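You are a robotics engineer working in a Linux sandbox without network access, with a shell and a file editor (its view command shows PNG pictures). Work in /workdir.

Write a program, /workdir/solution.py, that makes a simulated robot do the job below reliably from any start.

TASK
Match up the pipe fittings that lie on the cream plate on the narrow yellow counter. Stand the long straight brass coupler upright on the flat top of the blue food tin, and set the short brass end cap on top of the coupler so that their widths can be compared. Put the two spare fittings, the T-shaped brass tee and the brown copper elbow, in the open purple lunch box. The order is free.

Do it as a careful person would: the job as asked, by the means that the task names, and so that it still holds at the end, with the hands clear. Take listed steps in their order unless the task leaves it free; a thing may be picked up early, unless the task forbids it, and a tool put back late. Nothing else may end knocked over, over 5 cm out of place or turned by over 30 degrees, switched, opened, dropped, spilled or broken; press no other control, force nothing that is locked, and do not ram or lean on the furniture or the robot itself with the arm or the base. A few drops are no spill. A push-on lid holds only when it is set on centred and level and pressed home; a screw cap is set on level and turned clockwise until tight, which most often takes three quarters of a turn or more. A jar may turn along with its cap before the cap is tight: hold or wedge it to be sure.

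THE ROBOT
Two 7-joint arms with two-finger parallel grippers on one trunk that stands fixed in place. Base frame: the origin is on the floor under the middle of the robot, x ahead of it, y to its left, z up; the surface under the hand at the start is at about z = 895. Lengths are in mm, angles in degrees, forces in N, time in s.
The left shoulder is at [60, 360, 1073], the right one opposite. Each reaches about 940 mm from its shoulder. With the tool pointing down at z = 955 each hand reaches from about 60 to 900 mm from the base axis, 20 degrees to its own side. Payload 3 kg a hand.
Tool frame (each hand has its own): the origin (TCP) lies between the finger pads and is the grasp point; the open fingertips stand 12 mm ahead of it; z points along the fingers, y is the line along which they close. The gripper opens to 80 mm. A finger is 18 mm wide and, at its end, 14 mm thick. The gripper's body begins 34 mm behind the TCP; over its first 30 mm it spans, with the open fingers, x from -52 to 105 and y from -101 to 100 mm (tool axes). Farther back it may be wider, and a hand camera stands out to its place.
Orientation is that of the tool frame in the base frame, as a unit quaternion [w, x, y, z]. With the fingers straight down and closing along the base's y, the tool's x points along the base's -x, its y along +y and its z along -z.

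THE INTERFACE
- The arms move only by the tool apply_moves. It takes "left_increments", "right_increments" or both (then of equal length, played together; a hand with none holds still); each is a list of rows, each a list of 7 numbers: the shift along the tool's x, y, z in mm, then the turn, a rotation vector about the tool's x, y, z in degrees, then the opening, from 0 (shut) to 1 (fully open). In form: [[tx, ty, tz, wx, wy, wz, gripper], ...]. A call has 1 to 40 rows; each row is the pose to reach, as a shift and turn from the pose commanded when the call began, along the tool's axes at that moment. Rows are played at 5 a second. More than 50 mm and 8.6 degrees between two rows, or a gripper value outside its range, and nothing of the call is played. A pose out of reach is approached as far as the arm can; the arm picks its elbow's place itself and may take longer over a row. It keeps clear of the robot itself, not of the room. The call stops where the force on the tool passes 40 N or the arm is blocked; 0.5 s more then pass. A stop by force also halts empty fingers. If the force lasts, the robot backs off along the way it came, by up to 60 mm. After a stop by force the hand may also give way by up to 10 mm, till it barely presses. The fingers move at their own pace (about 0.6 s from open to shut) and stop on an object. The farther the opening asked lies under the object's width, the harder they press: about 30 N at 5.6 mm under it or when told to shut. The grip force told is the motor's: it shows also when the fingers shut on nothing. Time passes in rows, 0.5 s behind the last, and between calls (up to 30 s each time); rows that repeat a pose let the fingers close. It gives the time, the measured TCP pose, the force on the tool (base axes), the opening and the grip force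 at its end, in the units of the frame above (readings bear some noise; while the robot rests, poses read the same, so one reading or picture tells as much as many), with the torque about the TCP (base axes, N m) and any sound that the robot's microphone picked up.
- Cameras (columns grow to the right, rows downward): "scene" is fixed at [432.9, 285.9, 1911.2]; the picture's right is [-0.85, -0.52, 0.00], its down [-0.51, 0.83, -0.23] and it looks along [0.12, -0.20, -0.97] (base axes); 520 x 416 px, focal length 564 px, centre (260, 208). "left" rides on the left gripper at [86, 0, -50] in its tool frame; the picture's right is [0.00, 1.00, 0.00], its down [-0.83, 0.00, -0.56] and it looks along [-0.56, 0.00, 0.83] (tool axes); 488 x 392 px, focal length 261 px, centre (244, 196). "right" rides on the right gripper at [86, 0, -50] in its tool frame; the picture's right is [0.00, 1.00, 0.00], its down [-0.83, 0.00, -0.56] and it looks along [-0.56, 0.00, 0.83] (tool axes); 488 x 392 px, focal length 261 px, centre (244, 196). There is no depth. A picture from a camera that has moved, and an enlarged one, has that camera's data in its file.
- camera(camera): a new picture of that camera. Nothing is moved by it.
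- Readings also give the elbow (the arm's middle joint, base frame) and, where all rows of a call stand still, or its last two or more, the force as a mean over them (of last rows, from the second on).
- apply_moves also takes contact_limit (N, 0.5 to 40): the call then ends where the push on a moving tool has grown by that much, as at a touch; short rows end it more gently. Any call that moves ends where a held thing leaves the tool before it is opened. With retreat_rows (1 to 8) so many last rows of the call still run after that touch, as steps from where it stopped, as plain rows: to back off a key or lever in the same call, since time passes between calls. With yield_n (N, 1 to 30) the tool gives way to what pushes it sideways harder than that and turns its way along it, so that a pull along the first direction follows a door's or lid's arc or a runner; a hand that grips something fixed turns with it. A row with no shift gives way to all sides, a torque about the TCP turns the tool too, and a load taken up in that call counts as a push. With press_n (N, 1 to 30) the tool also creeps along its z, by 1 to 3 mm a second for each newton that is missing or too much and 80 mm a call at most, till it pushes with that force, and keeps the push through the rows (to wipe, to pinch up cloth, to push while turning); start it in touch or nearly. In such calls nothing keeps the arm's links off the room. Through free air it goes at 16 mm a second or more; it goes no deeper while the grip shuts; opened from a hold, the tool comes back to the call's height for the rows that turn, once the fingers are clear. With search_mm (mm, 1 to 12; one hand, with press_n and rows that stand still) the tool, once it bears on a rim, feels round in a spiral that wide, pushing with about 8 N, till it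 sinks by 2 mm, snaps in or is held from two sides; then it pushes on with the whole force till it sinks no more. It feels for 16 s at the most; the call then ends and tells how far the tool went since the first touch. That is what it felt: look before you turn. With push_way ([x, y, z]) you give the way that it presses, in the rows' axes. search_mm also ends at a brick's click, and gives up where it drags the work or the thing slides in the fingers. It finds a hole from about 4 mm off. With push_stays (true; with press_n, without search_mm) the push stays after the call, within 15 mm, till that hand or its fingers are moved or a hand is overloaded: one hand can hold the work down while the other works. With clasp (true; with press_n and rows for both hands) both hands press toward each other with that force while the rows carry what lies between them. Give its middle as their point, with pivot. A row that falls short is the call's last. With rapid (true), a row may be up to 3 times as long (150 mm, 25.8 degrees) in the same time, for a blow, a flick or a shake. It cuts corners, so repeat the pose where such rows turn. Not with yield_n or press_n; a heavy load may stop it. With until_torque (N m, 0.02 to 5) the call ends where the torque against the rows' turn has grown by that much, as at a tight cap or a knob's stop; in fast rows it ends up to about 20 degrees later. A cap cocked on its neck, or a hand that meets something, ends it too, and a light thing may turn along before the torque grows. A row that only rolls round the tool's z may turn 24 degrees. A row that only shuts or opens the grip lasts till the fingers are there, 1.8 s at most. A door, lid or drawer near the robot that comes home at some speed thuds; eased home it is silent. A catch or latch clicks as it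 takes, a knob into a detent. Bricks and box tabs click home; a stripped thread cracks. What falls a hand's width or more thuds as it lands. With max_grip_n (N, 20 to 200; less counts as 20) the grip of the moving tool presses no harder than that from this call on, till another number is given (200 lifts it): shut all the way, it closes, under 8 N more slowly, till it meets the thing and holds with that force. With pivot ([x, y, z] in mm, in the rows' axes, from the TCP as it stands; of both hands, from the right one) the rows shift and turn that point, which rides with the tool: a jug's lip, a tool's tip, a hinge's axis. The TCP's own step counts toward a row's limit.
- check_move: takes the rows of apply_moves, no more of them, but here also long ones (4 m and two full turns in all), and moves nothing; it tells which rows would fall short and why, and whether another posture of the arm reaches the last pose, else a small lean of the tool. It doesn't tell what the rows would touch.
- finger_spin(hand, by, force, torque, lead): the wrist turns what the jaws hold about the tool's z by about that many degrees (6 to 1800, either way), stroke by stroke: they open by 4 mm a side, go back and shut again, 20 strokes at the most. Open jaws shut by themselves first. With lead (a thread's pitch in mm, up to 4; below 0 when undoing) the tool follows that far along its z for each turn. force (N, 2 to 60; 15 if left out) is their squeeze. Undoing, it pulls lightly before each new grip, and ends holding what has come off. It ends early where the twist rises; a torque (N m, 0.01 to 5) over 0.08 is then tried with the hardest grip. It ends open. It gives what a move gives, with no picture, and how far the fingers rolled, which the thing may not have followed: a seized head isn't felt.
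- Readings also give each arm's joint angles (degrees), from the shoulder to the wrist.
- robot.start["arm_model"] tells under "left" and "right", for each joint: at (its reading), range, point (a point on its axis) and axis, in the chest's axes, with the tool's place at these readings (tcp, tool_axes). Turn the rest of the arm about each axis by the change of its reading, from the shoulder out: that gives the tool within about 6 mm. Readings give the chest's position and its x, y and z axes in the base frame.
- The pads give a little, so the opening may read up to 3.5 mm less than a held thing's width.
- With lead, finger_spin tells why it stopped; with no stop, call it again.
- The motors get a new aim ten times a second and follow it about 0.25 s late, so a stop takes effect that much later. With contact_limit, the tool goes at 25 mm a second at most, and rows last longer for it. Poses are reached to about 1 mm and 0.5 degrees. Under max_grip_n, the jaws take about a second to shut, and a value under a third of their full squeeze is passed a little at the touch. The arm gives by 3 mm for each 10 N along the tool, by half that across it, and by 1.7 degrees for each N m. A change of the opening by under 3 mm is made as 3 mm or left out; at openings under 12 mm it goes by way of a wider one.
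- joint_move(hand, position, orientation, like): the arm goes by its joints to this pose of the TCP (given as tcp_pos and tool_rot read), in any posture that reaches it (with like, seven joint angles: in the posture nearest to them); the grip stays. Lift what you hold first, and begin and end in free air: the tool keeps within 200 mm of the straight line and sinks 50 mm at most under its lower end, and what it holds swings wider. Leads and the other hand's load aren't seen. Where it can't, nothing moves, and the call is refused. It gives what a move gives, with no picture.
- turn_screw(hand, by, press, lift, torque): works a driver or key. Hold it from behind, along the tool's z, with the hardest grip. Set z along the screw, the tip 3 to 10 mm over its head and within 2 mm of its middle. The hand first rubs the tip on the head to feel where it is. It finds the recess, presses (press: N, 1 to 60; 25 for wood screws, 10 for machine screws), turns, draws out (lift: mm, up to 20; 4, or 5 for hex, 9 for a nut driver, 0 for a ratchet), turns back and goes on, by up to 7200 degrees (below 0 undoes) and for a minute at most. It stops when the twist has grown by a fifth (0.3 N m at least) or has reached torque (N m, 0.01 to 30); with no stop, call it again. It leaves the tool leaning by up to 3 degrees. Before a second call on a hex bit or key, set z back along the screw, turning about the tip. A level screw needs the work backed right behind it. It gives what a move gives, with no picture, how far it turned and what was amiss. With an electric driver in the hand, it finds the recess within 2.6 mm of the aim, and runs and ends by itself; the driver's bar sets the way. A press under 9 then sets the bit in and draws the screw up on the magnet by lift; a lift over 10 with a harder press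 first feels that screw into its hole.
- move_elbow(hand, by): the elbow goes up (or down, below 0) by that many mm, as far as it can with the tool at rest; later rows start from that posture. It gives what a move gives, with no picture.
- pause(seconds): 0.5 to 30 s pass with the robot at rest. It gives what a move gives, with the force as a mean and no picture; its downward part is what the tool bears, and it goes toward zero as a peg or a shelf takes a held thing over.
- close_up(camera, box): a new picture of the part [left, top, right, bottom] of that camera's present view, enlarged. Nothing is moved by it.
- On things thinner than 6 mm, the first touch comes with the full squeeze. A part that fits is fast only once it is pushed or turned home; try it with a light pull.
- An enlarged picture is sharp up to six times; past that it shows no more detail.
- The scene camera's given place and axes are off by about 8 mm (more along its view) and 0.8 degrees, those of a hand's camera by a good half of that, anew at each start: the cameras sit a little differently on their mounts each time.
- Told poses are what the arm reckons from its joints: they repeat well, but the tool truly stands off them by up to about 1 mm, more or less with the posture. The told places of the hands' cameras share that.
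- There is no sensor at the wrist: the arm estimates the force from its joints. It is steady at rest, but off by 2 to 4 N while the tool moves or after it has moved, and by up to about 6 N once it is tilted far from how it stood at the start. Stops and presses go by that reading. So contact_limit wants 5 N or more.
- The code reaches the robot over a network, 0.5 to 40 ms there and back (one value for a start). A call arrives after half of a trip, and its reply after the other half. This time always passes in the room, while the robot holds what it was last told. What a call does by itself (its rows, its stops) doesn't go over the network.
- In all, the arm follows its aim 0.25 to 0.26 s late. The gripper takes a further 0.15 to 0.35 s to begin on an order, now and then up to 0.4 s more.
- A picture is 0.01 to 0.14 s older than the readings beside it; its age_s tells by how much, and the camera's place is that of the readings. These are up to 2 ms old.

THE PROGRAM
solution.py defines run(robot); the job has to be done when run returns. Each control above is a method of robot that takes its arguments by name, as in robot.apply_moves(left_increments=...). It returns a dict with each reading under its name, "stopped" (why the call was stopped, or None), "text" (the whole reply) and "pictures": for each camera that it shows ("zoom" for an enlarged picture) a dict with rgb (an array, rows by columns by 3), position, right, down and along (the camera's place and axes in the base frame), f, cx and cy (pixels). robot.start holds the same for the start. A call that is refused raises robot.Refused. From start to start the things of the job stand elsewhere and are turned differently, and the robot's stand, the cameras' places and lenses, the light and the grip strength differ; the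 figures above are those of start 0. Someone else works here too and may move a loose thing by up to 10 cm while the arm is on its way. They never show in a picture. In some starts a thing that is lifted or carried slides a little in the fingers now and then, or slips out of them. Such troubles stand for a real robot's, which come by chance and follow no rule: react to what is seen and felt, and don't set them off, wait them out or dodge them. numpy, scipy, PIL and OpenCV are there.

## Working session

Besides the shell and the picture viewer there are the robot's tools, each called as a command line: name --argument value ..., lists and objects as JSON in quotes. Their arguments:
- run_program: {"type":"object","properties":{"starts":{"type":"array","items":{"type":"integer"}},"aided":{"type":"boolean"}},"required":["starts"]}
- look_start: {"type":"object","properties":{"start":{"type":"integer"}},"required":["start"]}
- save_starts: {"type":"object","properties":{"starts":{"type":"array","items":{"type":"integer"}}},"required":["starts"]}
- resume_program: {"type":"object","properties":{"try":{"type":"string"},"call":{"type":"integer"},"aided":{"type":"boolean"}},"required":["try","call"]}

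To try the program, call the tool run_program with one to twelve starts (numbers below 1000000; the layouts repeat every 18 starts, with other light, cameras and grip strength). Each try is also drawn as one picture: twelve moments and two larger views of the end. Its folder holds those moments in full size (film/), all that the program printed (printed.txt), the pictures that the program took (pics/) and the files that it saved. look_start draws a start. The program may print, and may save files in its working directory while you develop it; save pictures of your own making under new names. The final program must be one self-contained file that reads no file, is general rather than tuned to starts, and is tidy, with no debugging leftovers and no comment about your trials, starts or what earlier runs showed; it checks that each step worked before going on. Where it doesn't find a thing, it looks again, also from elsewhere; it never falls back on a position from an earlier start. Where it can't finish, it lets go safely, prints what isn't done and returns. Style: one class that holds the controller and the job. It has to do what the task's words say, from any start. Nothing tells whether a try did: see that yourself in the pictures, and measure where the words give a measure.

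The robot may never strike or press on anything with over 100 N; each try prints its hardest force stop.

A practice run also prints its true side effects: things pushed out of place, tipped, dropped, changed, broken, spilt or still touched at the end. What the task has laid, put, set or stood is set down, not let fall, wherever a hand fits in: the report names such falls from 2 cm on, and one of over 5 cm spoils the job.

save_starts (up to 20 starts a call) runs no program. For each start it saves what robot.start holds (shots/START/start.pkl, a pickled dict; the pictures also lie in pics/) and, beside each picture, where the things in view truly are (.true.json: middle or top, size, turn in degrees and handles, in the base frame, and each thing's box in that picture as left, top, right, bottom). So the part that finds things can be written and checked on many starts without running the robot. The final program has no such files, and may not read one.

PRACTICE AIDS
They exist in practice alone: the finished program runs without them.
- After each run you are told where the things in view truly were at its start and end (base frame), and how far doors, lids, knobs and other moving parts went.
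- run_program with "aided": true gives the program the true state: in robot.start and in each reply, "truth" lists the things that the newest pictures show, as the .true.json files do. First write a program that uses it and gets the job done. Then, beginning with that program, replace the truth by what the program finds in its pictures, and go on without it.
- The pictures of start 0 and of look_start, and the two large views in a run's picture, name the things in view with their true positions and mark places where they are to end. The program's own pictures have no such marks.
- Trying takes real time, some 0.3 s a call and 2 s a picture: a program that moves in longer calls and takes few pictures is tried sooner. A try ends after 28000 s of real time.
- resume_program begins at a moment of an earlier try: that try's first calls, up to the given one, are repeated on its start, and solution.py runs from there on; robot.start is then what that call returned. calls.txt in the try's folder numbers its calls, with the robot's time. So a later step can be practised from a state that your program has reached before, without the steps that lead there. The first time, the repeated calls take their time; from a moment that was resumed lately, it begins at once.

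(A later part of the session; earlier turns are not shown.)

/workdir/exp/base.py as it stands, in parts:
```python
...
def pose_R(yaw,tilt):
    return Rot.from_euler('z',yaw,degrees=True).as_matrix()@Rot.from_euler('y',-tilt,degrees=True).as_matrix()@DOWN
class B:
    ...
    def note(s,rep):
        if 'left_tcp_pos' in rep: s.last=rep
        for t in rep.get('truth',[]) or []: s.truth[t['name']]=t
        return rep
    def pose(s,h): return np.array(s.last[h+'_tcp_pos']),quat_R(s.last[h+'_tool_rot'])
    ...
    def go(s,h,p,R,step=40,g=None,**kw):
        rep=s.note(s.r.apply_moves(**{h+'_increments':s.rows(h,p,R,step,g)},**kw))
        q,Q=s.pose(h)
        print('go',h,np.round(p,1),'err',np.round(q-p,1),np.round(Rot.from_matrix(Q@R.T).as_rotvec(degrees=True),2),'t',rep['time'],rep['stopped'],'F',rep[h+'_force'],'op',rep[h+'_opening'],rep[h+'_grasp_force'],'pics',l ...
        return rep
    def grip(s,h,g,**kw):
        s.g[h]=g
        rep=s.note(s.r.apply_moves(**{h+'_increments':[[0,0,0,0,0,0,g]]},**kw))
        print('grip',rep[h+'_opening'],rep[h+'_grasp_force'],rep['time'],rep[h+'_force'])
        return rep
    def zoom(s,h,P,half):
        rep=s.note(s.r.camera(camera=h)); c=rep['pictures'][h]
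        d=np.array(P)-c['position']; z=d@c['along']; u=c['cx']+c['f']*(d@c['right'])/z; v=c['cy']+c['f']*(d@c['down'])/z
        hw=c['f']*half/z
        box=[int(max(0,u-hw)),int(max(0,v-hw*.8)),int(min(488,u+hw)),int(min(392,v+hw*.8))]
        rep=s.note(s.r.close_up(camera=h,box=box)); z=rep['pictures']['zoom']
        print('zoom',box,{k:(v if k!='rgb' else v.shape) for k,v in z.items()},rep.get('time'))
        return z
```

run_program --starts '[0,1,2,3,4,5]' --aided true

```text
start 0: the program ran to its end; ended at 91 s after 123 calls; force stops 4, the hardest at 40 N; side effects: none; picture: runs/003_start0/film.png
truly, at the start (base frame, mm): pipe coupler middle [715.0, 90.0, 921.0], turned 0.0 degrees; food tin middle [642.0, -164.0, 945.0], turned 24.0 degrees; pipe cap middle [635.0, 90.0, 909.0], turned 2.0 degrees; pipe tee middle [648.0, 22.0, 911.0], turned 0.0 degrees; lunch box middle [636.0, 416.0, 920.0], turned 93.0 degrees; pipe elbow middle [711.0, 20.0, 909.0], turned 0.0 degrees; right hutch door middle [815.0, -368.0, 1199.0], slid to 0.0 (shut 0.0, open 500.0); left hutch door middle [826.0, 197.0, 1199.0], slid to 0.0 (shut 0.0, open 500.0); enamel plate middle [674.0, 50.0, 907.0], turned 0.0 degrees
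truly, at the end (base frame, mm): pipe coupler middle [643.0, -164.0, 1016.0], turned -30.0 degrees; food tin middle [642.0, -164.0, 945.0], turned 24.0 degrees; pipe cap middle [643.0, -165.0, 1046.0], turned 31.0 degrees; pipe tee middle [658.0, 26.0, 911.0], turned -2.0 degrees; lunch box middle [633.0, 397.0, 920.0], turned 97.0 degrees; pipe elbow middle [637.0, 381.0, 909.0], turned 1.0 degrees; water carboy middle [674.0, -565.0, 1110.0], turned -75.0 degrees; right hutch door middle [815.0, -368.0, 1199.0], slid to 0.0 (shut 0.0, open 500.0); left hutch door middle [826.0, 197.0, 1199.0], slid to 0.0 (shut 0.0, open 500.0); dish paste tub middle [755.0, 562.0, 968.0], turned -70.0 degrees; enamel plate middle [678.0, 40.0, 907.0], turned 0.0 degrees
truly, parts that move: right hutch door slides from 0 (shut) to 500 (open) mm: 0 at the start, 0 to 0 on the way, 0 at the end; left hutch door slides from 0 (shut) to 500 (open) mm: 0 at the start, 0 to 0 on the way, 0 at the end; counter drawer slides from 0 (shut) to 312 (open) mm: 45 at the start, 45 to 45 on the way, 45 at the end
0] 0 dest [ 642. -164.  995.]
go right [ 609.   79. 1036.] err [-0.5  0.1  0.3] [-0.24 -0.01  0.27] t 75.0 None F [2.4, 1.4, 3.2] op 44.9 0.1 pics []
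go right [629.  79. 971.] err [-0.4  1.1  0.1] [-0.09 -0.05 -0.05] t 76.0 None F [1.4, 0.4, 2.9] op 44.9 0.1 pics []
go right [639.  79. 951.] err [0.9 0.  0.1] [-0.09 -0.05 -0.05] t 76.7 None F [1.8, 0.9, 3.9] op 44.9 0.1 pics []
go right [639.  79. 916.] err [ 0.  -0.2  5.6] [ 1.05 -0.21 -0.05] t 77.8 None F [-2.1, -0.8, 12.8] op 44.3 0.0 pics []
grip 26.9 30.3 79.5 [1.0, 2.1, 4.8]
   held gripped pipe cap [2.5 0.3 8.4] yaw 2.0 tilt 0 op 26.9 30.3 0
go right [638.5  78.3 967.7] err [ 0.2  0.5 -1.9] [ 0.07 -0.19  0.33] t 80.8 None F [2.2, 0.3, 0.2] op 26.9 30.3 pics []
   ## lifted pipe cap ((638.0, 79.0, 909.0), 2.0, 0) -> ((639.0, 79.0, 957.0), 3.0, 0)
   held lifted pipe cap [1.7 0.3 8.6] yaw 3.0 tilt 0 op 26.9 30.3 0
go right [ 608.7   78.8 1095. ] err [-0.2 -0.3  0.2] [-0.06  0.25 -0.02] t 82.1 None F [1.2, -0.2, 2.5] op 26.9 29.9 pics []
   ## up pipe cap ((639.0, 79.0, 957.0), 3.0, 0) -> ((608.0, 79.0, 1086.0), 2.0, 0)
   held up pipe cap [2.6 0.2 8.9] yaw 2.0 tilt 0 op 26.9 29.9 0
go right [ 633. -164. 1095.] err [-0.3  0.8  0.7] [-0.09 -0.05 -0.24] t 84.1 None F [1.8, 1.5, 2.8] op 26.9 30.1 pics []
   ## over pipe cap ((608.0, 79.0, 1086.0), 2.0, 0) -> ((632.0, -163.0, 1087.0), 30.0, 1)
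   held over pipe cap [2.5 0.2 8.4] yaw 30.0 tilt 1 op 26.9 30.1 0
go right [ 643.7 -164.2 1062.7] err [ 0.  -0.4  0. ] [-0.14 -0.06  0.22] t 85.0 None F [0.5, 1.5, 1.4] op 26.9 29.8 pics []
   ## low pipe cap ((632.0, -163.0, 1087.0), 30.0, 1) -> ((644.0, -164.0, 1054.0), 30.0, 1)
   held low pipe cap [1.5 0.6 8.6] yaw 30.0 tilt 1 op 26.9 29.8 0
go right [ 642.7 -164.6 1048.7] err [ 0.8 -0.1  6.3] [-0.14 -0.05  0.22] t 87.1 stopped in row 8 (right hand): the force on the tool changed by as much as was asked; the commanded pose now lies on the row's line, as far along as the tool got F [1.1, 2.2, 2.8] op 26.9 29.6 pics []
   ## set pipe cap ((644.0, -164.0, 1054.0), 30.0, 1) -> ((643.0, -165.0, 1046.0), 30.0, 1)
   held set pipe cap [ 2.4 -0.3  8.7] yaw 30.0 tilt 1 op 26.9 29.6 0
grip 42.9 0.0 88.2 [0.8, 2.2, 2.4]
go right [ 643.5 -164.7 1114.9] err [0.3 0.6 0.1] [ 0.38  0.18 -0.31] t 89.3 None F [2.0, 0.2, 3.5] op 42.9 0.1 pics []
   placed pipe cap [643.0, -165.0, 1046.0] 0 dest [ 643. -164. 1037.]
go right [ 480 -330 1180] err [-0.4 -0.3 -1. ] [ 0.   -0.11  0.23] t 91.2 None F [2.8, -0.2, 4.7] op 42.9 0.1 pics []

start 1: the program ran to its end; ended at 82 s after 110 calls; force stops 3, the hardest at 40 N; side effects: none; picture: runs/003_start1/film.png
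truly, at the start (base frame, mm): pipe coupler middle [715.0, -10.0, 921.0], turned 0.0 degrees; food tin middle [736.0, -274.0, 945.0], turned 135.0 degrees; pipe cap middle [635.0, -10.0, 909.0], turned 2.0 degrees; pipe tee middle [648.0, -78.0, 911.0], turned 0.0 degrees; lunch box middle [682.0, 259.0, 919.0], turned -20.0 degrees; pipe elbow middle [711.0, -80.0, 909.0], turned 0.0 degrees; left hutch door middle [826.0, 97.0, 1199.0], slid to 0.0 (shut 0.0, open 500.0); enamel plate middle [674.0, -50.0, 907.0], turned 0.0 degrees; right hutch door middle [815.0, -468.0, 1199.0], slid to 0.0 (shut 0.0, open 500.0)
truly, at the end (base frame, mm): pipe coupler middle [737.0, -274.0, 1016.0], turned -30.0 degrees; food tin middle [736.0, -274.0, 945.0], turned 135.0 degrees; pipe cap middle [737.0, -273.0, 1046.0], turned 30.0 degrees; pipe tee middle [658.0, -95.0, 911.0], turned -2.0 degrees; lunch box middle [682.0, 259.0, 919.0], turned -19.0 degrees; pipe elbow middle [683.0, 234.0, 908.0], turned 0.0 degrees; right hutch door middle [815.0, -468.0, 1199.0], slid to 0.0 (shut 0.0, open 500.0); dish paste tub middle [755.0, 462.0, 968.0], turned -70.0 degrees; water carboy middle [674.0, -665.0, 1110.0], turned -75.0 degrees; left hutch door middle [826.0, 97.0, 1199.0], slid to 0.0 (shut 0.0, open 500.0); dish soap bottle middle [835.0, 488.0, 1026.0], turned 0.0 degrees; enamel plate middle [675.0, -59.0, 907.0], turned 1.0 degrees
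truly, parts that move: left hutch door slides from 0 (shut) to 500 (open) mm: 0 at the start, 0 to 0 on the way, 0 at the end; right hutch door slides from 0 (shut) to 500 (open) mm: 0 at the start, 0 to 0 on the way, 0 at the end; counter drawer slides from 0 (shut) to 312 (open) mm: 45 at the start, 45 to 45 on the way, 45 at the end
o right [ 606.  -20. 1036.] err [ 0.  -0.9 -0.3] [-0.19 -0.03 -0.2 ] t 65.1 None F [-1.5, 2.2, -0.8] op 44.9 0.1 pics []
go right [626. -20. 971.] err [-0.8  1.3  0.3] [-0.03  0.18 -0.06] t 66.1 None F [-1.8, 1.1, 0.1] op 44.9 0.0 pics []
go right [636. -20. 951.] err [ 0.4 -0.2 -0.1] [-0.09  0.2   0.52] t 67.0 None F [-3.3, 2.6, 0.0] op 44.9 0.0 pics []
go right [636. -20. 916.] err [0.2 0.8 5.9] [ 0.66 -0.35  0.03] t 68.1 None F [-1.4, -2.8, 10.4] op 44.4 0.1 pics []
grip 26.8 34.8 70.0 [-1.6, 1.8, 5.4]
   held gripped pipe cap [ 2.  -0.1  9.5] yaw 2.0 tilt 0 op 26.8 34.8 0
go right [636.  -19.  968.7] err [-0.4 -0.7 -2.8] [-0.26  0.1  -0.33] t 71.4 None F [-2.4, -0.4, -0.4] op 26.8 34.7 pics []
   ## lifted pipe cap ((636.0, -19.0, 909.0), 2.0, 0) -> ((635.0, -20.0, 957.0), 2.0, 1)
   held lifted pipe cap [ 2.2 -0.5  8.6] yaw 2.0 tilt 1 op 26.8 34.7 0
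go right [ 605.6  -19.7 1095. ] err [ 0.2 -0.3  0.2] [-0.08  0.14 -0.01] t 72.7 None F [-1.8, 0.7, -0.6] op 26.8 35.1 pics []
   ## up pipe cap ((635.0, -20.0, 957.0), 2.0, 1) -> ((606.0, -20.0, 1086.0), 2.0, 1)
   held up pipe cap [1.7 0.2 9. ] yaw 2.0 tilt 1 op 26.8 35.1 0
go right [ 727. -274. 1095.] err [-0.1 -0.4  0.1] [ 0.15 -0.52 -0.33] t 75.0 None F [-2.7, 0.2, 0.7] op 26.8 34.8 pics []
   ## over pipe cap ((606.0, -20.0, 1086.0), 2.0, 1) -> ((727.0, -275.0, 1085.0), 30.0, 1)
   held over pipe cap [ 2.1 -0.6  9.9] yaw 30.0 tilt 1 op 26.8 34.8 0
go right [ 736.9 -273.4 1064.1] err [-0.4  0.5 -0.5] [-0.14  0.18  0.22] t 75.9 None F [-2.6, 2.0, 0.2] op 26.8 35.3 pics []
   ## low pipe cap ((727.0, -275.0, 1085.0), 30.0, 1) -> ((736.0, -273.0, 1054.0), 30.0, 1)
   held low pipe cap [ 2.5 -0.1  9.3] yaw 30.0 tilt 1 op 26.8 35.3 0
go right [ 737.5 -273.9 1049.6] err [-0.1  1.3  5.9] [-0.14  0.18  0.22] t 77.8 stopped in row 7 (right hand): the force on the tool changed by as much as was asked; the commanded pose now lies on the row's line, as far along as the tool got F [-1.9, 0.9, 2.6] op 26.8 34.9 pics []
   ## set pipe cap ((736.0, -273.0, 1054.0), 30.0, 1) -> ((737.0, -273.0, 1046.0), 30.0, 1)
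   held set pipe cap [ 2.3 -0.4  9.2] yaw 30.0 tilt 1 op 26.8 34.9 0
grip 42.8 0.0 78.8 [-1.9, 0.8, 2.3]
go right [ 737.3 -272.7 1115.5] err [-0.1 -0.4  0.5] [0.33 0.18 0.15] t 80.1 None F [-2.3, 3.1, -0.8] op 42.8 0.1 pics []
   placed pipe cap [737.0, -273.0, 1046.0] 0 dest [ 737. -274. 1037.]
go right [ 480 -330 1180] err [-0.1  1.1 -1.5] [-0.23 -0.46 -0.11] t 82.0 None F [0.5, 1.3, 0.1] op 42.8 0.1 pics []

start 2: the program ran to its end; ended at 87 s after 110 calls; force stops 3, the hardest at 40 N; side effects: none; picture: runs/003_start2/film.png
truly, at the start (base frame, mm): pipe coupler middle [715.0, -10.0, 921.0], turned 0.0 degrees; food tin middle [635.0, -362.0, 945.0], turned -2.0 degrees; pipe cap middle [635.0, -10.0, 909.0], turned 2.0 degrees; pipe tee middle [648.0, -78.0, 911.0], turned 0.0 degrees; lunch box middle [689.0, 287.0, 919.0], turned -85.0 degrees; pipe elbow middle [711.0, -80.0, 909.0], turned 0.0 degrees; left hutch door middle [826.0, 97.0, 1199.0], slid to 0.0 (shut 0.0, open 500.0); right hutch door middle [815.0, -468.0, 1199.0], slid to 0.0 (shut 0.0, open 500.0); dish paste tub middle [755.0, 462.0, 968.0], turned -70.0 degrees; enamel plate middle [674.0, -50.0, 907.0], turned 0.0 degrees; shelf cloth middle [851.0, -174.0, 1506.0], its own corners [[786.0, -235.0, 1438.0], [957.0, -241.0, 1521.0], [964.0, -120.0, 1521.0], [790.0, -116.0, 1443.0]], 80% lying open; dish soap bottle middle [835.0, 488.0, 1026.0], turned 0.0 degrees; water carboy middle [674.0, -665.0, 1110.0], turned -75.0 degrees
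truly, at the end (base frame, mm): pipe coupler middle [636.0, -362.0, 1016.0], turned -30.0 degrees; food tin middle [635.0, -362.0, 945.0], turned -2.0 degrees; pipe cap middle [636.0, -362.0, 1046.0], turned 30.0 degrees; pipe tee middle [651.0, -83.0, 911.0], turned -3.0 degrees; lunch box middle [690.0, 267.0, 919.0], turned -83.0 degrees; pipe elbow middle [689.0, 253.0, 908.0], turned -1.0 degrees; right hutch door middle [815.0, -468.0, 1199.0], slid to 0.0 (shut 0.0, open 500.0); dish paste tub middle [755.0, 462.0, 968.0], turned -70.0 degrees; water carboy middle [674.0, -665.0, 1110.0], turned -75.0 degrees; left hutch door middle [826.0, 97.0, 1199.0], slid to 0.0 (shut 0.0, open 500.0); dish soap bottle middle [835.0, 488.0, 1026.0], turned 0.0 degrees; enamel plate middle [676.0, -55.0, 907.0], turned -2.0 degrees
truly, parts that move: left hutch door slides from 0 (shut) to 500 (open) mm: 0 at the start, 0 to 0 on the way, 0 at the end; right hutch door slides from 0 (shut) to 500 (open) mm: 0 at the start, 0 to 0 on the way, 0 at the end
9 -0.24] t 71.5 None F [0.7, 0.4, -0.2] op 44.9 0.0 pics []
go right [638. -15. 951.] err [-0.1  0.1  0.1] [-0.07 -0.29  0.3 ] t 72.4 None F [2.3, -0.1, -0.4] op 44.9 0.1 pics []
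go right [638. -15. 916.] err [0.5 0.  5.9] [ 0.45 -0.3  -0.1 ] t 73.5 None F [-0.9, -2.2, 10.8] op 44.1 0.1 pics []
grip 26.9 29.2 75.0 [-0.7, -1.5, 6.1]
   ## gripped pipe cap ((638.0, -14.0, 909.0), 0.0, 0) -> ((638.0, -16.0, 909.0), 3.0, 0)
   held gripped pipe cap [ 1.8 -0.5  8.6] yaw 3.0 tilt 0 op 26.9 29.2 0
go right [638.2 -15.6 967.8] err [-1.   0.3 -1.7] [-0.35 -0.1   0.04] t 76.4 None F [0.5, 1.1, -1.6] op 26.9 28.3 pics []
   ## lifted pipe cap ((638.0, -16.0, 909.0), 3.0, 0) -> ((637.0, -15.0, 957.0), 3.0, 1)
   held lifted pipe cap [2.2 0.2 8.8] yaw 3.0 tilt 1 op 26.9 28.3 0
go right [ 607.2  -15.3 1095. ] err [ 0.2  0.3 -0.4] [-0.08  0.14 -0.02] t 77.7 None F [1.3, 0.6, -0.8] op 26.9 28.7 pics []
   ## up pipe cap ((637.0, -15.0, 957.0), 3.0, 1) -> ((608.0, -15.0, 1085.0), 3.0, 1)
   held up pipe cap [1.5 0.3 9.5] yaw 3.0 tilt 1 op 26.9 28.7 0
go right [ 625. -362. 1095.] err [-1.  -0.3 -0.4] [-0.09 -0.06 -0.24] t 80.1 None F [0.6, 1.2, -0.3] op 26.5 28.2 pics []
   ## over pipe cap ((608.0, -15.0, 1085.0), 3.0, 1) -> ((624.0, -362.0, 1076.0), 30.0, 9)
   held over pipe cap [ 3.9  0.3 18.2] yaw 30.0 tilt 9 op 26.5 28.2 0
go right [ 635.  -362.3 1072.6] err [ 0.4 -0.3 -0.2] [ 0.55 -0.06  0.29] t 81.0 None F [0.4, 1.7, -0.9] op 26.5 28.1 pics []
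   ## low pipe cap ((624.0, -362.0, 1076.0), 30.0, 9) -> ((635.0, -362.0, 1055.0), 30.0, 9)
   held low pipe cap [ 4.   0.4 16.9] yaw 30.0 tilt 9 op 26.5 28.1 0
go right [ 635.4 -362.6 1057.4] err [0.8 0.2 6.6] [-0.15 -0.4   0.33] t 83.2 stopped in row 8 (right hand): the force on the tool changed by as much as was asked; the commanded pose now lies on the row's line, as far along as the tool got F [1.2, 0.7, -0.5] op 26.5 28.2 pics []
   ## set pipe cap ((635.0, -362.0, 1055.0), 30.0, 9) -> ((636.0, -362.0, 1047.0), 30.0, 3)
   held set pipe cap [ 3.8  0.4 16.6] yaw 30.0 tilt 3 op 26.5 28.2 0
grip 42.4 0.2 84.2 [1.1, 0.8, -1.3]
go right [ 636.4 -362.4 1123.9] err [-0.7  0.6 -0.1] [-0.25  0.07  0.2 ] t 85.3 None F [1.3, 0.5, -2.5] op 42.4 0.1 pics []
   ## left pipe cap ((636.0, -362.0, 1047.0), 30.0, 3) -> ((636.0, -362.0, 1046.0), 30.0, 0)
   placed pipe cap [636.0, -362.0, 1046.0] 0 dest [ 635. -362. 1037.]
go right [ 480 -330 1180] err [ 1.2 -0.6 -0.3] [ 0.11 -0.23  0.  ] t 86.8 None F [1.1, 0.3, -0.3] op 42.4 0.0 pics []

start 3: the program ran to its end; ended at 96 s after 110 calls; force stops 0; side effects: none; picture: runs/003_start3/film.png
truly, at the start (base frame, mm): pipe coupler middle [765.0, -10.0, 921.0], turned 0.0 degrees; food tin middle [739.0, -266.0, 945.0], turned 13.0 degrees; pipe cap middle [685.0, -10.0, 909.0], turned 2.0 degrees; pipe tee middle [698.0, -78.0, 911.0], turned 0.0 degrees; lunch box middle [690.0, 222.0, 919.0], turned -17.0 degrees; pipe elbow middle [761.0, -80.0, 909.0], turned 0.0 degrees; right hutch door middle [865.0, -468.0, 1199.0], slid to 0.0 (shut 0.0, open 500.0); left hutch door middle [876.0, 97.0, 1199.0], slid to 0.0 (shut 0.0, open 500.0); enamel plate middle [724.0, -50.0, 907.0], turned 0.0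 degrees; shelf cloth middle [901.0, -174.0, 1506.0], its own corners [[836.0, -235.0, 1438.0], [1007.0, -241.0, 1521.0], [1014.0, -120.0, 1521.0], [840.0, -116.0, 1443.0]], 80% lying open; water carboy middle [724.0, -665.0, 1110.0], turned -75.0 degrees
truly, at the end (base frame, mm): pipe coupler middle [739.0, -266.0, 1016.0], turned -30.0 degrees; food tin middle [739.0, -266.0, 945.0], turned 13.0 degrees; pipe cap middle [739.0, -269.0, 1046.0], turned 32.0 degrees; pipe tee middle [706.0, -105.0, 911.0], turned -6.0 degrees; lunch box middle [690.0, 222.0, 919.0], turned -17.0 degrees; pipe elbow middle [691.0, 197.0, 908.0], turned -1.0 degrees; dish paste tub middle [805.0, 462.0, 968.0], turned -70.0 degrees; right hutch door middle [865.0, -468.0, 1199.0], slid to 0.0 (shut 0.0, open 500.0); water carboy middle [724.0, -665.0, 1110.0], turned -75.0 degrees; enamel plate middle [723.0, -66.0, 907.0], turned 1.0 degrees
truly, parts that move: right hutch door slides from 0 (shut) to 500 (open) mm: 0 at the start, 0 to 0 on the way, 0 at the end; left hutch door slides from 0 (shut) to 500 (open) mm: 0 at the start, 0 to 0 on the way, 0 at the end; counter drawer slides from 0 (shut) to 312 (open) mm: 45 at the start, 45 to 45 on the way, 45 at the end
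0.8, -1.6, -1.5] op 45.0 0.1 pics []
go right [674. -28. 971.] err [-0.6  0.6  0.2] [0.17 0.12 0.08] t 80.2 None F [-0.8, -1.6, -0.6] op 45.0 0.1 pics []
go right [684. -28. 951.] err [-0.1  0.1  0. ] [-0.22 -0.01  0.16] t 80.9 None F [-0.2, -1.9, -1.2] op 45.0 0.0 pics []
go right [684. -28. 916.] err [0.5 0.3 5.8] [ 0.89 -0.29  0.16] t 82.0 None F [-1.4, -2.5, 9.3] op 44.4 0.1 pics []
grip 27.1 22.2 83.2 [-1.3, -1.9, 4.2]
   held gripped pipe cap [3.2 0.1 8.6] yaw 3.0 tilt 1 op 27.1 22.2 0
go right [684.1 -27.7 968.1] err [ 0.2  0.  -2.7] [0.04 0.17 0.31] t 84.6 None F [-0.8, -1.6, -1.7] op 27.1 21.7 pics []
   ## lifted pipe cap ((683.0, -27.0, 909.0), 3.0, 1) -> ((683.0, -27.0, 956.0), 3.0, 0)
   held lifted pipe cap [3.4 0.  8.9] yaw 3.0 tilt 0 op 27.1 21.7 0
go right [ 654.3  -27.7 1095. ] err [ 0.2 -0.5  0. ] [0. 0. 0.] t 85.9 None F [-1.2, -2.4, -1.9] op 27.1 22.0 pics []
   ## up pipe cap ((683.0, -27.0, 956.0), 3.0, 0) -> ((654.0, -28.0, 1086.0), 3.0, 0)
   held up pipe cap [ 2.4 -0.   8.7] yaw 3.0 tilt 0 op 27.1 22.0 0
go right [ 729. -266. 1095.] err [-0.6  0.2  0.4] [ 0.25 -0.17 -0.2 ] t 87.9 None F [-1.4, -0.8, -0.9] op 27.1 21.9 pics []
   ## over pipe cap ((654.0, -28.0, 1086.0), 3.0, 0) -> ((727.0, -265.0, 1086.0), 31.0, 1)
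   held over pipe cap [3.4 0.8 8.9] yaw 31.0 tilt 1 op 27.1 21.9 0
go right [ 740.4 -266.8 1063.4] err [ 0.4 -0.8  0.1] [-0.37  0.07  0.19] t 88.9 None F [-0.4, -1.1, -0.7] op 27.1 21.3 pics []
   ## low pipe cap ((727.0, -265.0, 1086.0), 31.0, 1) -> ((740.0, -268.0, 1055.0), 31.0, 0)
   held low pipe cap [ 2.5 -0.3  8.2] yaw 31.0 tilt 0 op 27.1 21.3 0
go right [ 739.8 -265.6 1048.5] err [0.3 0.5 6.3] [-0.04  0.18  0.34] t 91.0 stopped in row 8 (right hand): the force on the tool changed by as much as was asked; the commanded pose now lies on the row's line, as far along as the tool got F [-1.0, -1.2, -0.2] op 27.1 21.7 pics []
   ## set pipe cap ((740.0, -268.0, 1055.0), 31.0, 0) -> ((739.0, -265.0, 1046.0), 31.0, 0)
   held set pipe cap [2.9 0.1 8.4] yaw 31.0 tilt 0 op 27.1 21.7 0
grip 43.1 0.1 92.2 [-1.2, -0.9, -0.2]
go right [ 740.1 -266.1 1115. ] err [-0.1  0.  -0.6] [ 0.02  0.18 -0.23] t 93.5 None F [-0.6, -1.7, -1.3] op 43.1 0.0 pics []
   ## left pipe cap ((739.0, -265.0, 1046.0), 31.0, 0) -> ((739.0, -269.0, 1046.0), 32.0, 0)
   placed pipe cap [739.0, -269.0, 1046.0] 0 dest [ 739. -266. 1037.]
go right [ 480 -330 1180] err [-0.2  0.4 -2.2] [ 0.   -0.46  0.  ] t 95.5 None F [0.3, -1.1, 0.2] op 43.1 0.0 pics []

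start 4: the program ran to its end; ended at 78 s after 110 calls; force stops 3, the hardest at 40 N; side effects: none; picture: runs/003_start4/film.png
truly, at the start (base frame, mm): pipe coupler middle [715.0, -10.0, 921.0], turned 0.0 degrees; food tin middle [663.0, -381.0, 945.0], turned 123.0 degrees; pipe cap middle [635.0, -10.0, 909.0], turned 2.0 degrees; pipe tee middle [648.0, -78.0, 911.0], turned 0.0 degrees; lunch box middle [658.0, 279.0, 919.0], turned -37.0 degrees; pipe elbow middle [711.0, -80.0, 909.0], turned 0.0 degrees; left hutch door middle [826.0, 97.0, 1199.0], slid to 0.0 (shut 0.0, open 500.0); right hutch door middle [815.0, -468.0, 1199.0], slid to 0.0 (shut 0.0, open 500.0); shelf cloth middle [851.0, -174.0, 1506.0], its own corners [[786.0, -235.0, 1438.0], [957.0, -241.0, 1521.0], [964.0, -120.0, 1521.0], [790.0, -116.0, 1443.0]], 80% lying open; enamel plate middle [674.0, -50.0, 907.0], turned 0.0 degrees
truly, at the end (base frame, mm): pipe coupler middle [663.0, -381.0, 1016.0], turned -30.0 degrees; food tin middle [663.0, -381.0, 945.0], turned 124.0 degrees; pipe cap middle [663.0, -381.0, 1046.0], turned 30.0 degrees; pipe tee middle [653.0, -86.0, 911.0], turned -3.0 degrees; lunch box middle [658.0, 279.0, 919.0], turned -37.0 degrees; pipe elbow middle [659.0, 255.0, 908.0], turned 0.0 degrees; right hutch door middle [815.0, -468.0, 1199.0], slid to 0.0 (shut 0.0, open 500.0); dish paste tub middle [755.0, 462.0, 968.0], turned -70.0 degrees; water carboy middle [674.0, -665.0, 1110.0], turned -75.0 degrees; left hutch door middle [826.0, 97.0, 1199.0], slid to 0.0 (shut 0.0, open 500.0); dish soap bottle middle [835.0, 488.0, 1026.0], turned 0.0 degrees; enamel plate middle [676.0, -54.0, 907.0], turned 0.0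 degrees
truly, parts that move: left hutch door slides from 0 (shut) to 500 (open) mm: 0 at the start, 0 to 0 on the way, 0 at the end; right hutch door slides from 0 (shut) to 500 (open) mm: 0 at the start, 0 to 0 on the way, 0 at the end; counter drawer slides from 0 (shut) to 312 (open) mm: 45 at the start, 45 to 45 on the way, 45 at the end
10.0), 0.0, 4)
   ## down pipe tee ((654.0, -86.0, 911.0), -3.0, 0) -> ((653.0, -85.0, 917.0), -4.0, 4)
   ## down enamel plate ((677.0, -54.0, 907.0), -1.0, 0) -> ((676.0, -53.0, 911.0), -1.0, 4)
grip 27.1 21.3 66.5 [0.1, -0.5, 7.1]
   ## gripped pipe cap ((638.0, -12.0, 910.0), 0.0, 4) -> ((639.0, -13.0, 909.0), 2.0, 1)
   ## gripped pipe tee ((653.0, -85.0, 917.0), -4.0, 4) -> ((653.0, -86.0, 911.0), -3.0, 0)
   ## gripped enamel plate ((676.0, -53.0, 911.0), -1.0, 4) -> ((676.0, -54.0, 907.0), 0.0, 0)
   held gripped pipe cap [ 1.6 -0.3 10.3] yaw 2.0 tilt 1 op 27.1 21.3 0
go right [638.6 -12.5 969.4] err [-0.7 -0.7 -4. ] [-0.18  0.22  0.29] t 67.9 None F [-0.8, -1.1, -1.1] op 27.1 21.0 pics []
   ## lifted pipe cap ((639.0, -13.0, 909.0), 2.0, 1) -> ((639.0, -14.0, 955.0), 2.0, 1)
   held lifted pipe cap [ 0.8 -0.1 10.5] yaw 2.0 tilt 1 op 27.1 21.0 0
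go right [ 607.9  -13.2 1095. ] err [-0.3 -0.2  0. ] [-0.08  0.14 -0.01] t 69.2 None F [0.3, 0.2, -0.9] op 27.1 21.4 pics []
   ## up pipe cap ((639.0, -14.0, 955.0), 2.0, 1) -> ((608.0, -14.0, 1084.0), 2.0, 1)
   held up pipe cap [ 1.6 -0.3 10.9] yaw 2.0 tilt 1 op 27.1 21.4 0
go right [ 653. -381. 1095.] err [-1.7 -0.4  0. ] [ 0.11 -0.06 -1.03] t 71.7 None F [0.2, 0.6, -0.8] op 27.1 20.9 pics []
   ## over pipe cap ((608.0, -14.0, 1084.0), 2.0, 1) -> ((652.0, -381.0, 1085.0), 29.0, 1)
   held over pipe cap [1.4 0.4 9.9] yaw 29.0 tilt 1 op 27.1 20.9 0
go right [ 662.3 -381.4 1064. ] err [ 0.2  1.  -0.1] [-0.04 -0.05  0.34] t 72.6 None F [0.0, 1.3, -0.8] op 27.1 20.8 pics []
   ## low pipe cap ((652.0, -381.0, 1085.0), 29.0, 1) -> ((664.0, -380.0, 1053.0), 30.0, 1)
   held low pipe cap [ 0.8  0.4 11. ] yaw 30.0 tilt 1 op 27.1 20.8 0
go right [ 661.5 -381.4 1050.9] err [0.7 0.1 5.7] [-0.04 -0.05  0.34] t 74.5 stopped in row 7 (right hand): the force on the tool changed by as much as was asked; the commanded pose now lies on the row's line, as far along as the tool got F [-0.8, 0.0, 0.3] op 27.1 21.0 pics []
   ## set pipe cap ((664.0, -380.0, 1053.0), 30.0, 1) -> ((663.0, -381.0, 1046.0), 30.0, 1)
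   held set pipe cap [ 1.4  0.3 10.5] yaw 30.0 tilt 1 op 27.1 21.0 0
grip 43.1 0.0 75.4 [-0.8, 0.2, -0.4]
go right [ 662.1 -381.3 1116.5] err [-0.5 -0.1  0.4] [-0.04 -0.06  0.34] t 76.7 None F [0.4, -0.4, -0.8] op 43.1 0.0 pics []
   placed pipe cap [663.0, -381.0, 1046.0] 0 dest [ 663. -381. 1037.]
go right [ 480 -330 1180] err [ 0.7  1.  -0.3] [ 0.   -0.11 -0.23] t 78.2 None F [0.0, 0.8, 0.0] op 43.1 0.0 pics []

start 5: the program ran to its end; ended at 89 s after 110 calls; force stops 1, the hardest at 40 N; side effects: none; picture: runs/003_start5/film.png
truly, at the start (base frame, mm): pipe coupler middle [715.0, -10.0, 921.0], turned 0.0 degrees; food tin middle [601.0, -301.0, 945.0], turned 52.0 degrees; pipe cap middle [635.0, -10.0, 909.0], turned 2.0 degrees; pipe tee middle [648.0, -78.0, 911.0], turned 0.0 degrees; lunch box middle [657.0, 253.0, 919.0], turned 151.0 degrees; pipe elbow middle [711.0, -80.0, 909.0], turned 0.0 degrees; left hutch door middle [826.0, 97.0, 1199.0], slid to 0.0 (shut 0.0, open 500.0); enamel plate middle [674.0, -50.0, 907.0], turned 0.0 degrees; dish paste tub middle [755.0, 462.0, 968.0], turned -70.0 degrees; dish soap bottle middle [835.0, 488.0, 1026.0], turned 0.0 degrees; right hutch door middle [815.0, -468.0, 1199.0], slid to 0.0 (shut 0.0, open 500.0)
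truly, at the end (base frame, mm): pipe coupler middle [601.0, -301.0, 1016.0], turned -30.0 degrees; food tin middle [601.0, -301.0, 945.0], turned 52.0 degrees; pipe cap middle [602.0, -303.0, 1046.0], turned 31.0 degrees; pipe tee middle [653.0, -83.0, 911.0], turned -2.0 degrees; lunch box middle [657.0, 253.0, 919.0], turned 151.0 degrees; pipe elbow middle [658.0, 228.0, 908.0], turned -1.0 degrees; right hutch door middle [815.0, -468.0, 1199.0], slid to 0.0 (shut 0.0, open 500.0); dish paste tub middle [755.0, 462.0, 968.0], turned -70.0 degrees; water carboy middle [674.0, -665.0, 1110.0], turned -75.0 degrees; left hutch door middle [826.0, 97.0, 1199.0], slid to 0.0 (shut 0.0, open 500.0); dish soap bottle middle [835.0, 488.0, 1026.0], turned 0.0 degrees; enamel plate middle [676.0, -62.0, 907.0], turned 0.0 degrees
truly, parts that move: left hutch door slides from 0 (shut) to 500 (open) mm: 0 at the start, 0 to 0 on the way, 0 at the end; right hutch door slides from 0 (shut) to 500 (open) mm: 0 at the start, 0 to 0 on the way, 0 at the end; counter drawer slides from 0 (shut) to 312 (open) mm: 45 at the start, 45 to 45 on the way, 45 at the end
0.3, 0.9] op 45.0 0.1 pics []
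go right [627. -23. 971.] err [-0.1  0.6 -0.9] [-0.03  0.3   0.19] t 74.3 None F [-1.1, -0.1, 0.5] op 45.0 0.1 pics []
go right [637. -23. 951.] err [-0.6  0.1  0.6] [-0.16 -0.26  0.07] t 75.1 None F [-1.9, 0.6, 1.3] op 45.0 0.1 pics []
go right [637. -23. 916.] err [0.7 0.1 5.8] [ 0.66 -0.23  0.25] t 76.2 None F [-2.9, -2.1, 12.3] op 44.2 0.0 pics []
grip 27.0 23.5 77.4 [-2.6, -1.6, 8.1]
   held gripped pipe cap [ 2.3 -0.4  8.8] yaw 2.0 tilt 0 op 27.0 23.5 0
go right [637.6 -22.9 968.1] err [-0.3 -0.3 -3.2] [-0.3   0.12  0.03] t 78.7 None F [-0.2, 1.9, 0.1] op 27.0 23.3 pics []
   ## lifted pipe cap ((637.0, -23.0, 909.0), 2.0, 0) -> ((637.0, -23.0, 956.0), 2.0, 1)
   held lifted pipe cap [2.2 0.1 8.6] yaw 2.0 tilt 1 op 27.0 23.3 0
go right [ 607.3  -23.2 1095. ] err [-0.2 -0.3 -0.8] [ 0.03  0.11 -0.  ] t 80.1 None F [-0.8, 0.8, 0.9] op 27.0 23.1 pics []
   ## up pipe cap ((637.0, -23.0, 956.0), 2.0, 1) -> ((606.0, -23.0, 1085.0), 2.0, 1)
   held up pipe cap [ 3.1 -0.   8.8] yaw 2.0 tilt 1 op 27.0 23.1 0
go right [ 592. -300. 1095.] err [-0.5 -0.1  1.4] [ 0.05 -0.17 -0.46] t 82.2 None F [-1.6, -1.3, -0.2] op 27.0 22.9 pics []
   ## over pipe cap ((606.0, -23.0, 1085.0), 2.0, 1) -> ((591.0, -300.0, 1087.0), 30.0, 0)
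   held over pipe cap [2.5 0.1 9.1] yaw 30.0 tilt 0 op 27.0 22.9 0
go right [ 602.5 -300.1 1063.4] err [ 0.4  0.9 -0.7] [-0.24 -0.06  0.09] t 83.3 None F [-0.8, 1.0, 0.2] op 27.0 23.2 pics []
   ## low pipe cap ((591.0, -300.0, 1087.0), 30.0, 0) -> ((602.0, -299.0, 1054.0), 30.0, 1)
   held low pipe cap [2.7 0.2 8.3] yaw 30.0 tilt 1 op 27.0 23.2 0
go right [ 602.9 -300.2 1048.7] err [-0.1  0.4  6.4] [-0.24 -0.06  0.09] t 85.4 stopped in row 8 (right hand): the force on the tool changed by as much as was asked; the commanded pose now lies on the row's line, as far along as the tool got F [-1.3, -0.2, 1.5] op 27.0 22.9 pics []
   ## set pipe cap ((602.0, -299.0, 1054.0), 30.0, 1) -> ((602.0, -300.0, 1046.0), 30.0, 1)
   held set pipe cap [ 2.7 -0.2  8.7] yaw 30.0 tilt 1 op 27.0 22.9 0
grip 42.9 0.1 86.5 [-1.3, -0.6, 0.9]
go right [ 602.8 -299.8 1115.2] err [ 0.4  0.1 -0.3] [0.22 0.07 0.14] t 87.7 None F [-1.3, 0.3, -0.2] op 42.9 0.1 pics []
   ## left pipe cap ((602.0, -300.0, 1046.0), 30.0, 1) -> ((602.0, -303.0, 1046.0), 31.0, 0)
   placed pipe cap [602.0, -303.0, 1046.0] 0 dest [ 602. -300. 1037.]
go right [ 480 -330 1180] err [-0.9  0.   0.3] [-0.23 -0.23  0.23] t 89.2 None F [-0.7, 0.4, 1.8] op 42.9 0.1 pics []
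```

```bash
cd /workdir; for s in 0 1 2 3 4 5; do echo "== $s"; grep -E "held (gripped|lifted|up|over|low|set) pipe (coupler|elbow)" runs/003_start$s/printed.txt | cut -c9-90; grep -E "##.*(tin|box)" runs/003_start$s/printed.txt | cut -c1-130; done | head -120; grep -n "40 N\|sound\|thud" runs/003_start0/printed.txt | cut -c1-260 | head
```

```text
== 0
gripped pipe elbow [-3.6  8.  21.8] yaw 0.0 tilt 0 op 20.2 0.0 0
lifted pipe elbow [ 6.2  8.7 69.5] yaw 0.0 tilt 0 op 0.0 22.3 0
gripped pipe elbow [-5.2  8.5 21.7] yaw 0.0 tilt 0 op 16.8 30.1 0
lifted pipe elbow [-4.7  9.  21.7] yaw 0.0 tilt 2 op 16.7 29.8 0
up pipe elbow [-5.1  8.8 21.4] yaw 0.0 tilt 2 op 16.7 29.5 0
over pipe elbow [-5.2  9.  23.2] yaw 0.0 tilt 6 op 16.7 30.6 0
low pipe elbow [-4.7  9.1 23.4] yaw 0.0 tilt 6 op 16.7 30.0 0
set pipe elbow [-4.7  9.4 22.5] yaw 0.0 tilt 5 op 16.7 29.7 0
gripped pipe coupler [ 2.6 -0.3 10.4] yaw 0.0 tilt 0 op 23.9 30.0 0
lifted pipe coupler [ 2.7 -0.  10.6] yaw 0.0 tilt 0 op 23.9 30.2 0
up pipe coupler [ 3.1 -0.4 10.2] yaw 0.0 tilt 0 op 23.9 30.2 0
over pipe coupler [ 3.4  0.1 10.6] yaw -30.0 tilt 0 op 23.9 29.9 0
low pipe coupler [ 3.1  0.1 10.6] yaw -31.0 tilt 0 op 23.9 30.1 0
set pipe coupler [ 2.6  0.4 10.6] yaw -30.0 tilt 0 op 23.9 29.7 0
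   ## low lunch box ((636.0, 416.0, 920.0), 93.0, 0) -> ((636.0, 411.0, 920.0), 93.0, 0)
   ## set lunch box ((636.0, 411.0, 920.0), 93.0, 0) -> ((635.0, 405.0, 920.0), 95.0, 0)
   ## left lunch box ((635.0, 405.0, 920.0), 95.0, 0) -> ((633.0, 397.0, 920.0), 97.0, 0)
== 1
gripped pipe elbow [-9.3  9.5 20.9] yaw 0.0 tilt 0 op 16.8 34.9 0
lifted pipe elbow [-9.   9.1 20.5] yaw 0.0 tilt 2 op 16.8 34.9 0
up pipe elbow [-8.8  8.9 21.4] yaw 0.0 tilt 2 op 16.8 35.1 0
over pipe elbow [-9.1  8.8 20.7] yaw 0.0 tilt 1 op 16.8 34.7 0
low pipe elbow [-8.9  9.4 20.4] yaw 0.0 tilt 0 op 16.8 35.1 0
set pipe elbow [-9.3  9.1 21.3] yaw 0.0 tilt 1 op 16.8 34.6 0
gripped pipe coupler [ 2.9 -0.3 11. ] yaw 1.0 tilt 0 op 23.8 34.7 0
lifted pipe coupler [ 2.7 -0.3 11. ] yaw 1.0 tilt 0 op 23.8 34.5 0
up pipe coupler [ 3.  -0.9 11.1] yaw 0.0 tilt 0 op 23.8 35.4 0
over pipe coupler [ 3.  -0.6 11.1] yaw -29.0 tilt 0 op 23.8 35.2 0
low pipe coupler [ 3.2 -0.4 10.5] yaw -29.0 tilt 0 op 23.8 35.4 0
set pipe coupler [ 2.7 -0.1 11.1] yaw -29.0 tilt 0 op 23.8 34.8 0
== 2
gripped pipe elbow [-2.8  9.2 21.1] yaw -1.0 tilt 0 op 16.8 29.4 0
lifted pipe elbow [-3.2  8.8 21.7] yaw -1.0 tilt 2 op 16.8 29.0 0
up pipe elbow [-3.3  9.5 21. ] yaw -1.0 tilt 2 op 16.8 29.0 0
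over pipe elbow [-3.3  9.6 21.6] yaw 0.0 tilt 1 op 16.8 29.5 0
low pipe elbow [-3.1  9.4 21.2] yaw -1.0 tilt 1 op 16.8 29.1 0
set pipe elbow [-3.4  9.3 21.8] yaw 0.0 tilt 1 op 16.8 29.1 0
gripped pipe coupler [ 1.8 -0.4 10.4] yaw -1.0 tilt 0 op 23.9 28.5 0
lifted pipe coupler [ 1.7 -0.2 10.3] yaw -1.0 tilt 1 op 23.9 29.4 0
up pipe coupler [2.3 0.1 9.6] yaw -1.0 tilt 1 op 23.9 29.0 0
over pipe coupler [ 1.8  0.2 10.7] yaw -31.0 tilt 0 op 23.9 29.1 0
low pipe coupler [2.5 0.3 9.8] yaw -31.0 tilt 0 op 23.9 29.3 0
set pipe coupler [ 2.5  0.1 10.2] yaw -30.0 tilt 0 op 23.9 29.1 0
   ## low lunch box ((689.0, 287.0, 919.0), -85.0, 0) -> ((689.0, 281.0, 919.0), -84.0, 0)
   ## set lunch box ((689.0, 281.0, 919.0), -84.0, 0) -> ((690.0, 275.0, 919.0), -83.0, 0)
   ## left lunch box ((690.0, 275.0, 919.0), -83.0, 0) -> ((690.0, 267.0, 919.0), -83.0, 0)
== 3
gripped pipe elbow [-7.7  8.8 21.4] yaw -1.0 tilt 0 op 16.9 21.7 0
lifted pipe elbow [-7.5  8.2 22. ] yaw -1.0 tilt 2 op 16.9 21.8 0
up pipe elbow [-7.   8.7 21.5] yaw 0.0 tilt 2 op 16.9 22.2 0
over pipe elbow [-7.7  8.6 21.9] yaw 0.0 tilt 1 op 16.9 22.4 0
low pipe elbow [-6.7  8.8 22. ] yaw 0.0 tilt 1 op 16.9 21.9 0
set pipe elbow [-7.6  8.7 21.6] yaw 0.0 tilt 1 op 16.9 21.9 0
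gripped pipe coupler [ 2.2  0.2 10.1] yaw 0.0 tilt 0 op 24.0 21.8 0
lifted pipe coupler [ 2.1  0.5 10.3] yaw 1.0 tilt 1 op 24.0 22.1 0
up pipe coupler [2.3 0.1 9.2] yaw 1.0 tilt 1 op 24.0 21.9 0
over pipe coupler [2.2 0.2 9.8] yaw -30.0 tilt 0 op 24.0 22.4 0
low pipe coupler [2.  0.6 9.5] yaw -30.0 tilt 0 op 24.0 22.5 0
set pipe coupler [2.5 0.3 9.9] yaw -30.0 tilt 0 op 24.0 22.0 0
== 4
gripped pipe elbow [-5.5  9.6 21.2] yaw 0.0 tilt 0 op 16.9 20.7 0
lifted pipe elbow [-5.9  9.  21.6] yaw -1.0 tilt 2 op 16.9 21.5 0
up pipe elbow [-5.5  8.7 21.7] yaw -1.0 tilt 2 op 16.9 20.9 0
over pipe elbow [-5.5  9.  20.8] yaw 0.0 tilt 1 op 16.9 20.7 0
low pipe elbow [-6.4  9.6 21.2] yaw -1.0 tilt 1 op 16.9 20.8 0
set pipe elbow [-6.2  9.5 21.6] yaw 0.0 tilt 1 op 16.9 20.4 0
gripped pipe coupler [ 1.7 -0.2 10.3] yaw -1.0 tilt 0 op 24.0 21.2 0
lifted pipe coupler [ 2.3 -0.3 10.3] yaw -1.0 tilt 1 op 24.0 21.3 0
up pipe coupler [2.2 0.5 9.9] yaw -1.0 tilt 1 op 24.0 21.1 0
over pipe coupler [ 2.6  0.4 10. ] yaw -30.0 tilt 0 op 24.0 20.9 0
low pipe coupler [ 2.2 -0.5 10.3] yaw -30.0 tilt 0 op 24.0 21.1 0
set pipe coupler [ 2.2  0.4 10.4] yaw -30.0 tilt 0 op 24.0 20.9 0
== 5
gripped pipe elbow [-4.2  9.3 20.9] yaw 0.0 tilt 0 op 16.9 22.8 0
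lifted pipe elbow [-4.5  9.  20.9] yaw -1.0 tilt 2 op 16.9 23.0 0
up pipe elbow [-4.8  9.  20.9] yaw -1.0 tilt 2 op 16.9 22.9 0
over pipe elbow [-4.3  9.  20.8] yaw 0.0 tilt 1 op 16.9 23.3 0
low pipe elbow [-4.1  8.9 20.9] yaw 0.0 tilt 1 op 16.9 22.3 0
set pipe elbow [-4.6  9.1 21.5] yaw -1.0 tilt 1 op 16.9 23.2 0
gripped pipe coupler [ 2.  -0.1 10. ] yaw 0.0 tilt 0 op 23.9 23.2 0
lifted pipe coupler [ 2.3 -0.6 10.1] yaw 1.0 tilt 1 op 23.9 22.8 0
up pipe coupler [ 2.2  0.  10.2] yaw 1.0 tilt 0 op 23.9 22.7 0
over pipe coupler [ 1.9 -0.5 10. ] yaw -29.0 tilt 1 op 23.9 22.9 0
low pipe coupler [ 2.4 -0.1 10.5] yaw -29.0 tilt 0 op 23.9 23.0 0
set pipe coupler [ 2.7  0.1 10. ] yaw -30.0 tilt 0 op 23.9 23.0 0
29:go left [654.9  17.8 985.8] err [ -0.3  -0.7 -49.3] [ 0.33 -0.17  0.15] t 29.1 stopped in row 3 (left hand): the force on the tool passed its limit at 40 N (the readings are from after the stop); the commanded pose is now the measured one F [0.0, -0.8, -0.5
```

View /workdir/runs/003_start0/film.png

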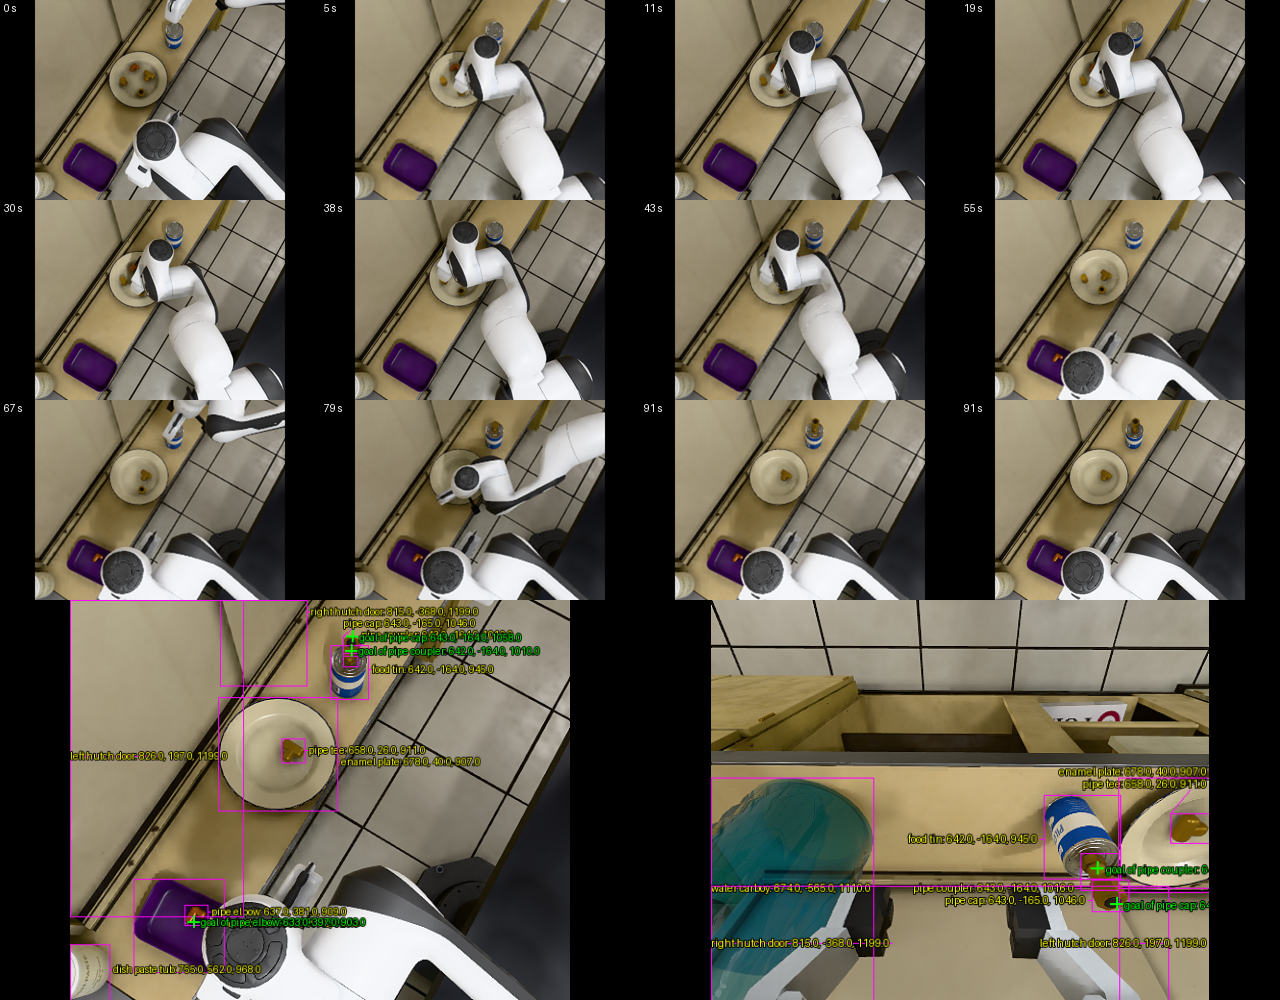

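```bash
cd /workdir; sed -i "s/^        print('go'/        s.say('go'/; s/^        print('grip'/        s.say('grip'/; s/^        print('zoom'/        s.say('zoom'/" exp/base.py; cat >> exp/base.py <<'E'
    def say(s,*a):
        with open('log.txt','a') as f: print(*a,file=f)
E
cat exp/base.py > solution.py; cat >> solution.py <<'E'
def run(robot):
    b=B(robot); T=b.truth; out=[]
    def shot(cam,box=None,tag=''):
        rep=b.note(robot.close_up(camera=cam,box=box) if box else robot.camera(camera=cam))
        p=rep['pictures']['zoom' if box else cam]
        out.append(dict(tag=tag,cam=cam,pic=p,R=b.pose('right'),L=b.pose('left'),op=b.last['right_opening']))
    b.go('right',[430,-120,1130],pose_R(0,0))
    b.go('left',[430,200,1200],pose_R(0,0))
    b.go('left',[430,130,1200],pose_R(-90,56))
    shot('left',tag='side'); shot('left',[144,100,344,260],tag='sidez')
    b.go('right',[430,-120,1130],pose_R(90,0))
    shot('left',tag='front')
    for g in (80,65,50,40,30,20,0):
        b.grip('right',g/80); shot('left',[164,120,324,248],tag='op'); shot('right',[44,200,444,392],tag='own')
    b.grip('right',1)
    b.go('right',[430,-120,1130],pose_R(0,0))
    pl=np.array(T['enamel plate']['centre'])
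    b.go('right',[430,-300,1180],pose_R(0,0))
    b.go('left',[430,200,1200],pose_R(0,0))
    bx=np.array(T['lunch box']['centre'])
    b.go('left',[bx[0]-20,bx[1],1050],pose_R(0,0)); shot('left',tag='box')
    b.go('left',[bx[0]-160,bx[1],1020],pose_R(0,40)); shot('left',tag='box2')
    b.go('left',[pl[0]-160,pl[1],1000],pose_R(0,40)); shot('left',tag='pl2')
    pickle.dump(out,open('out.pkl','wb'))
E
```

```text
(no output)
```

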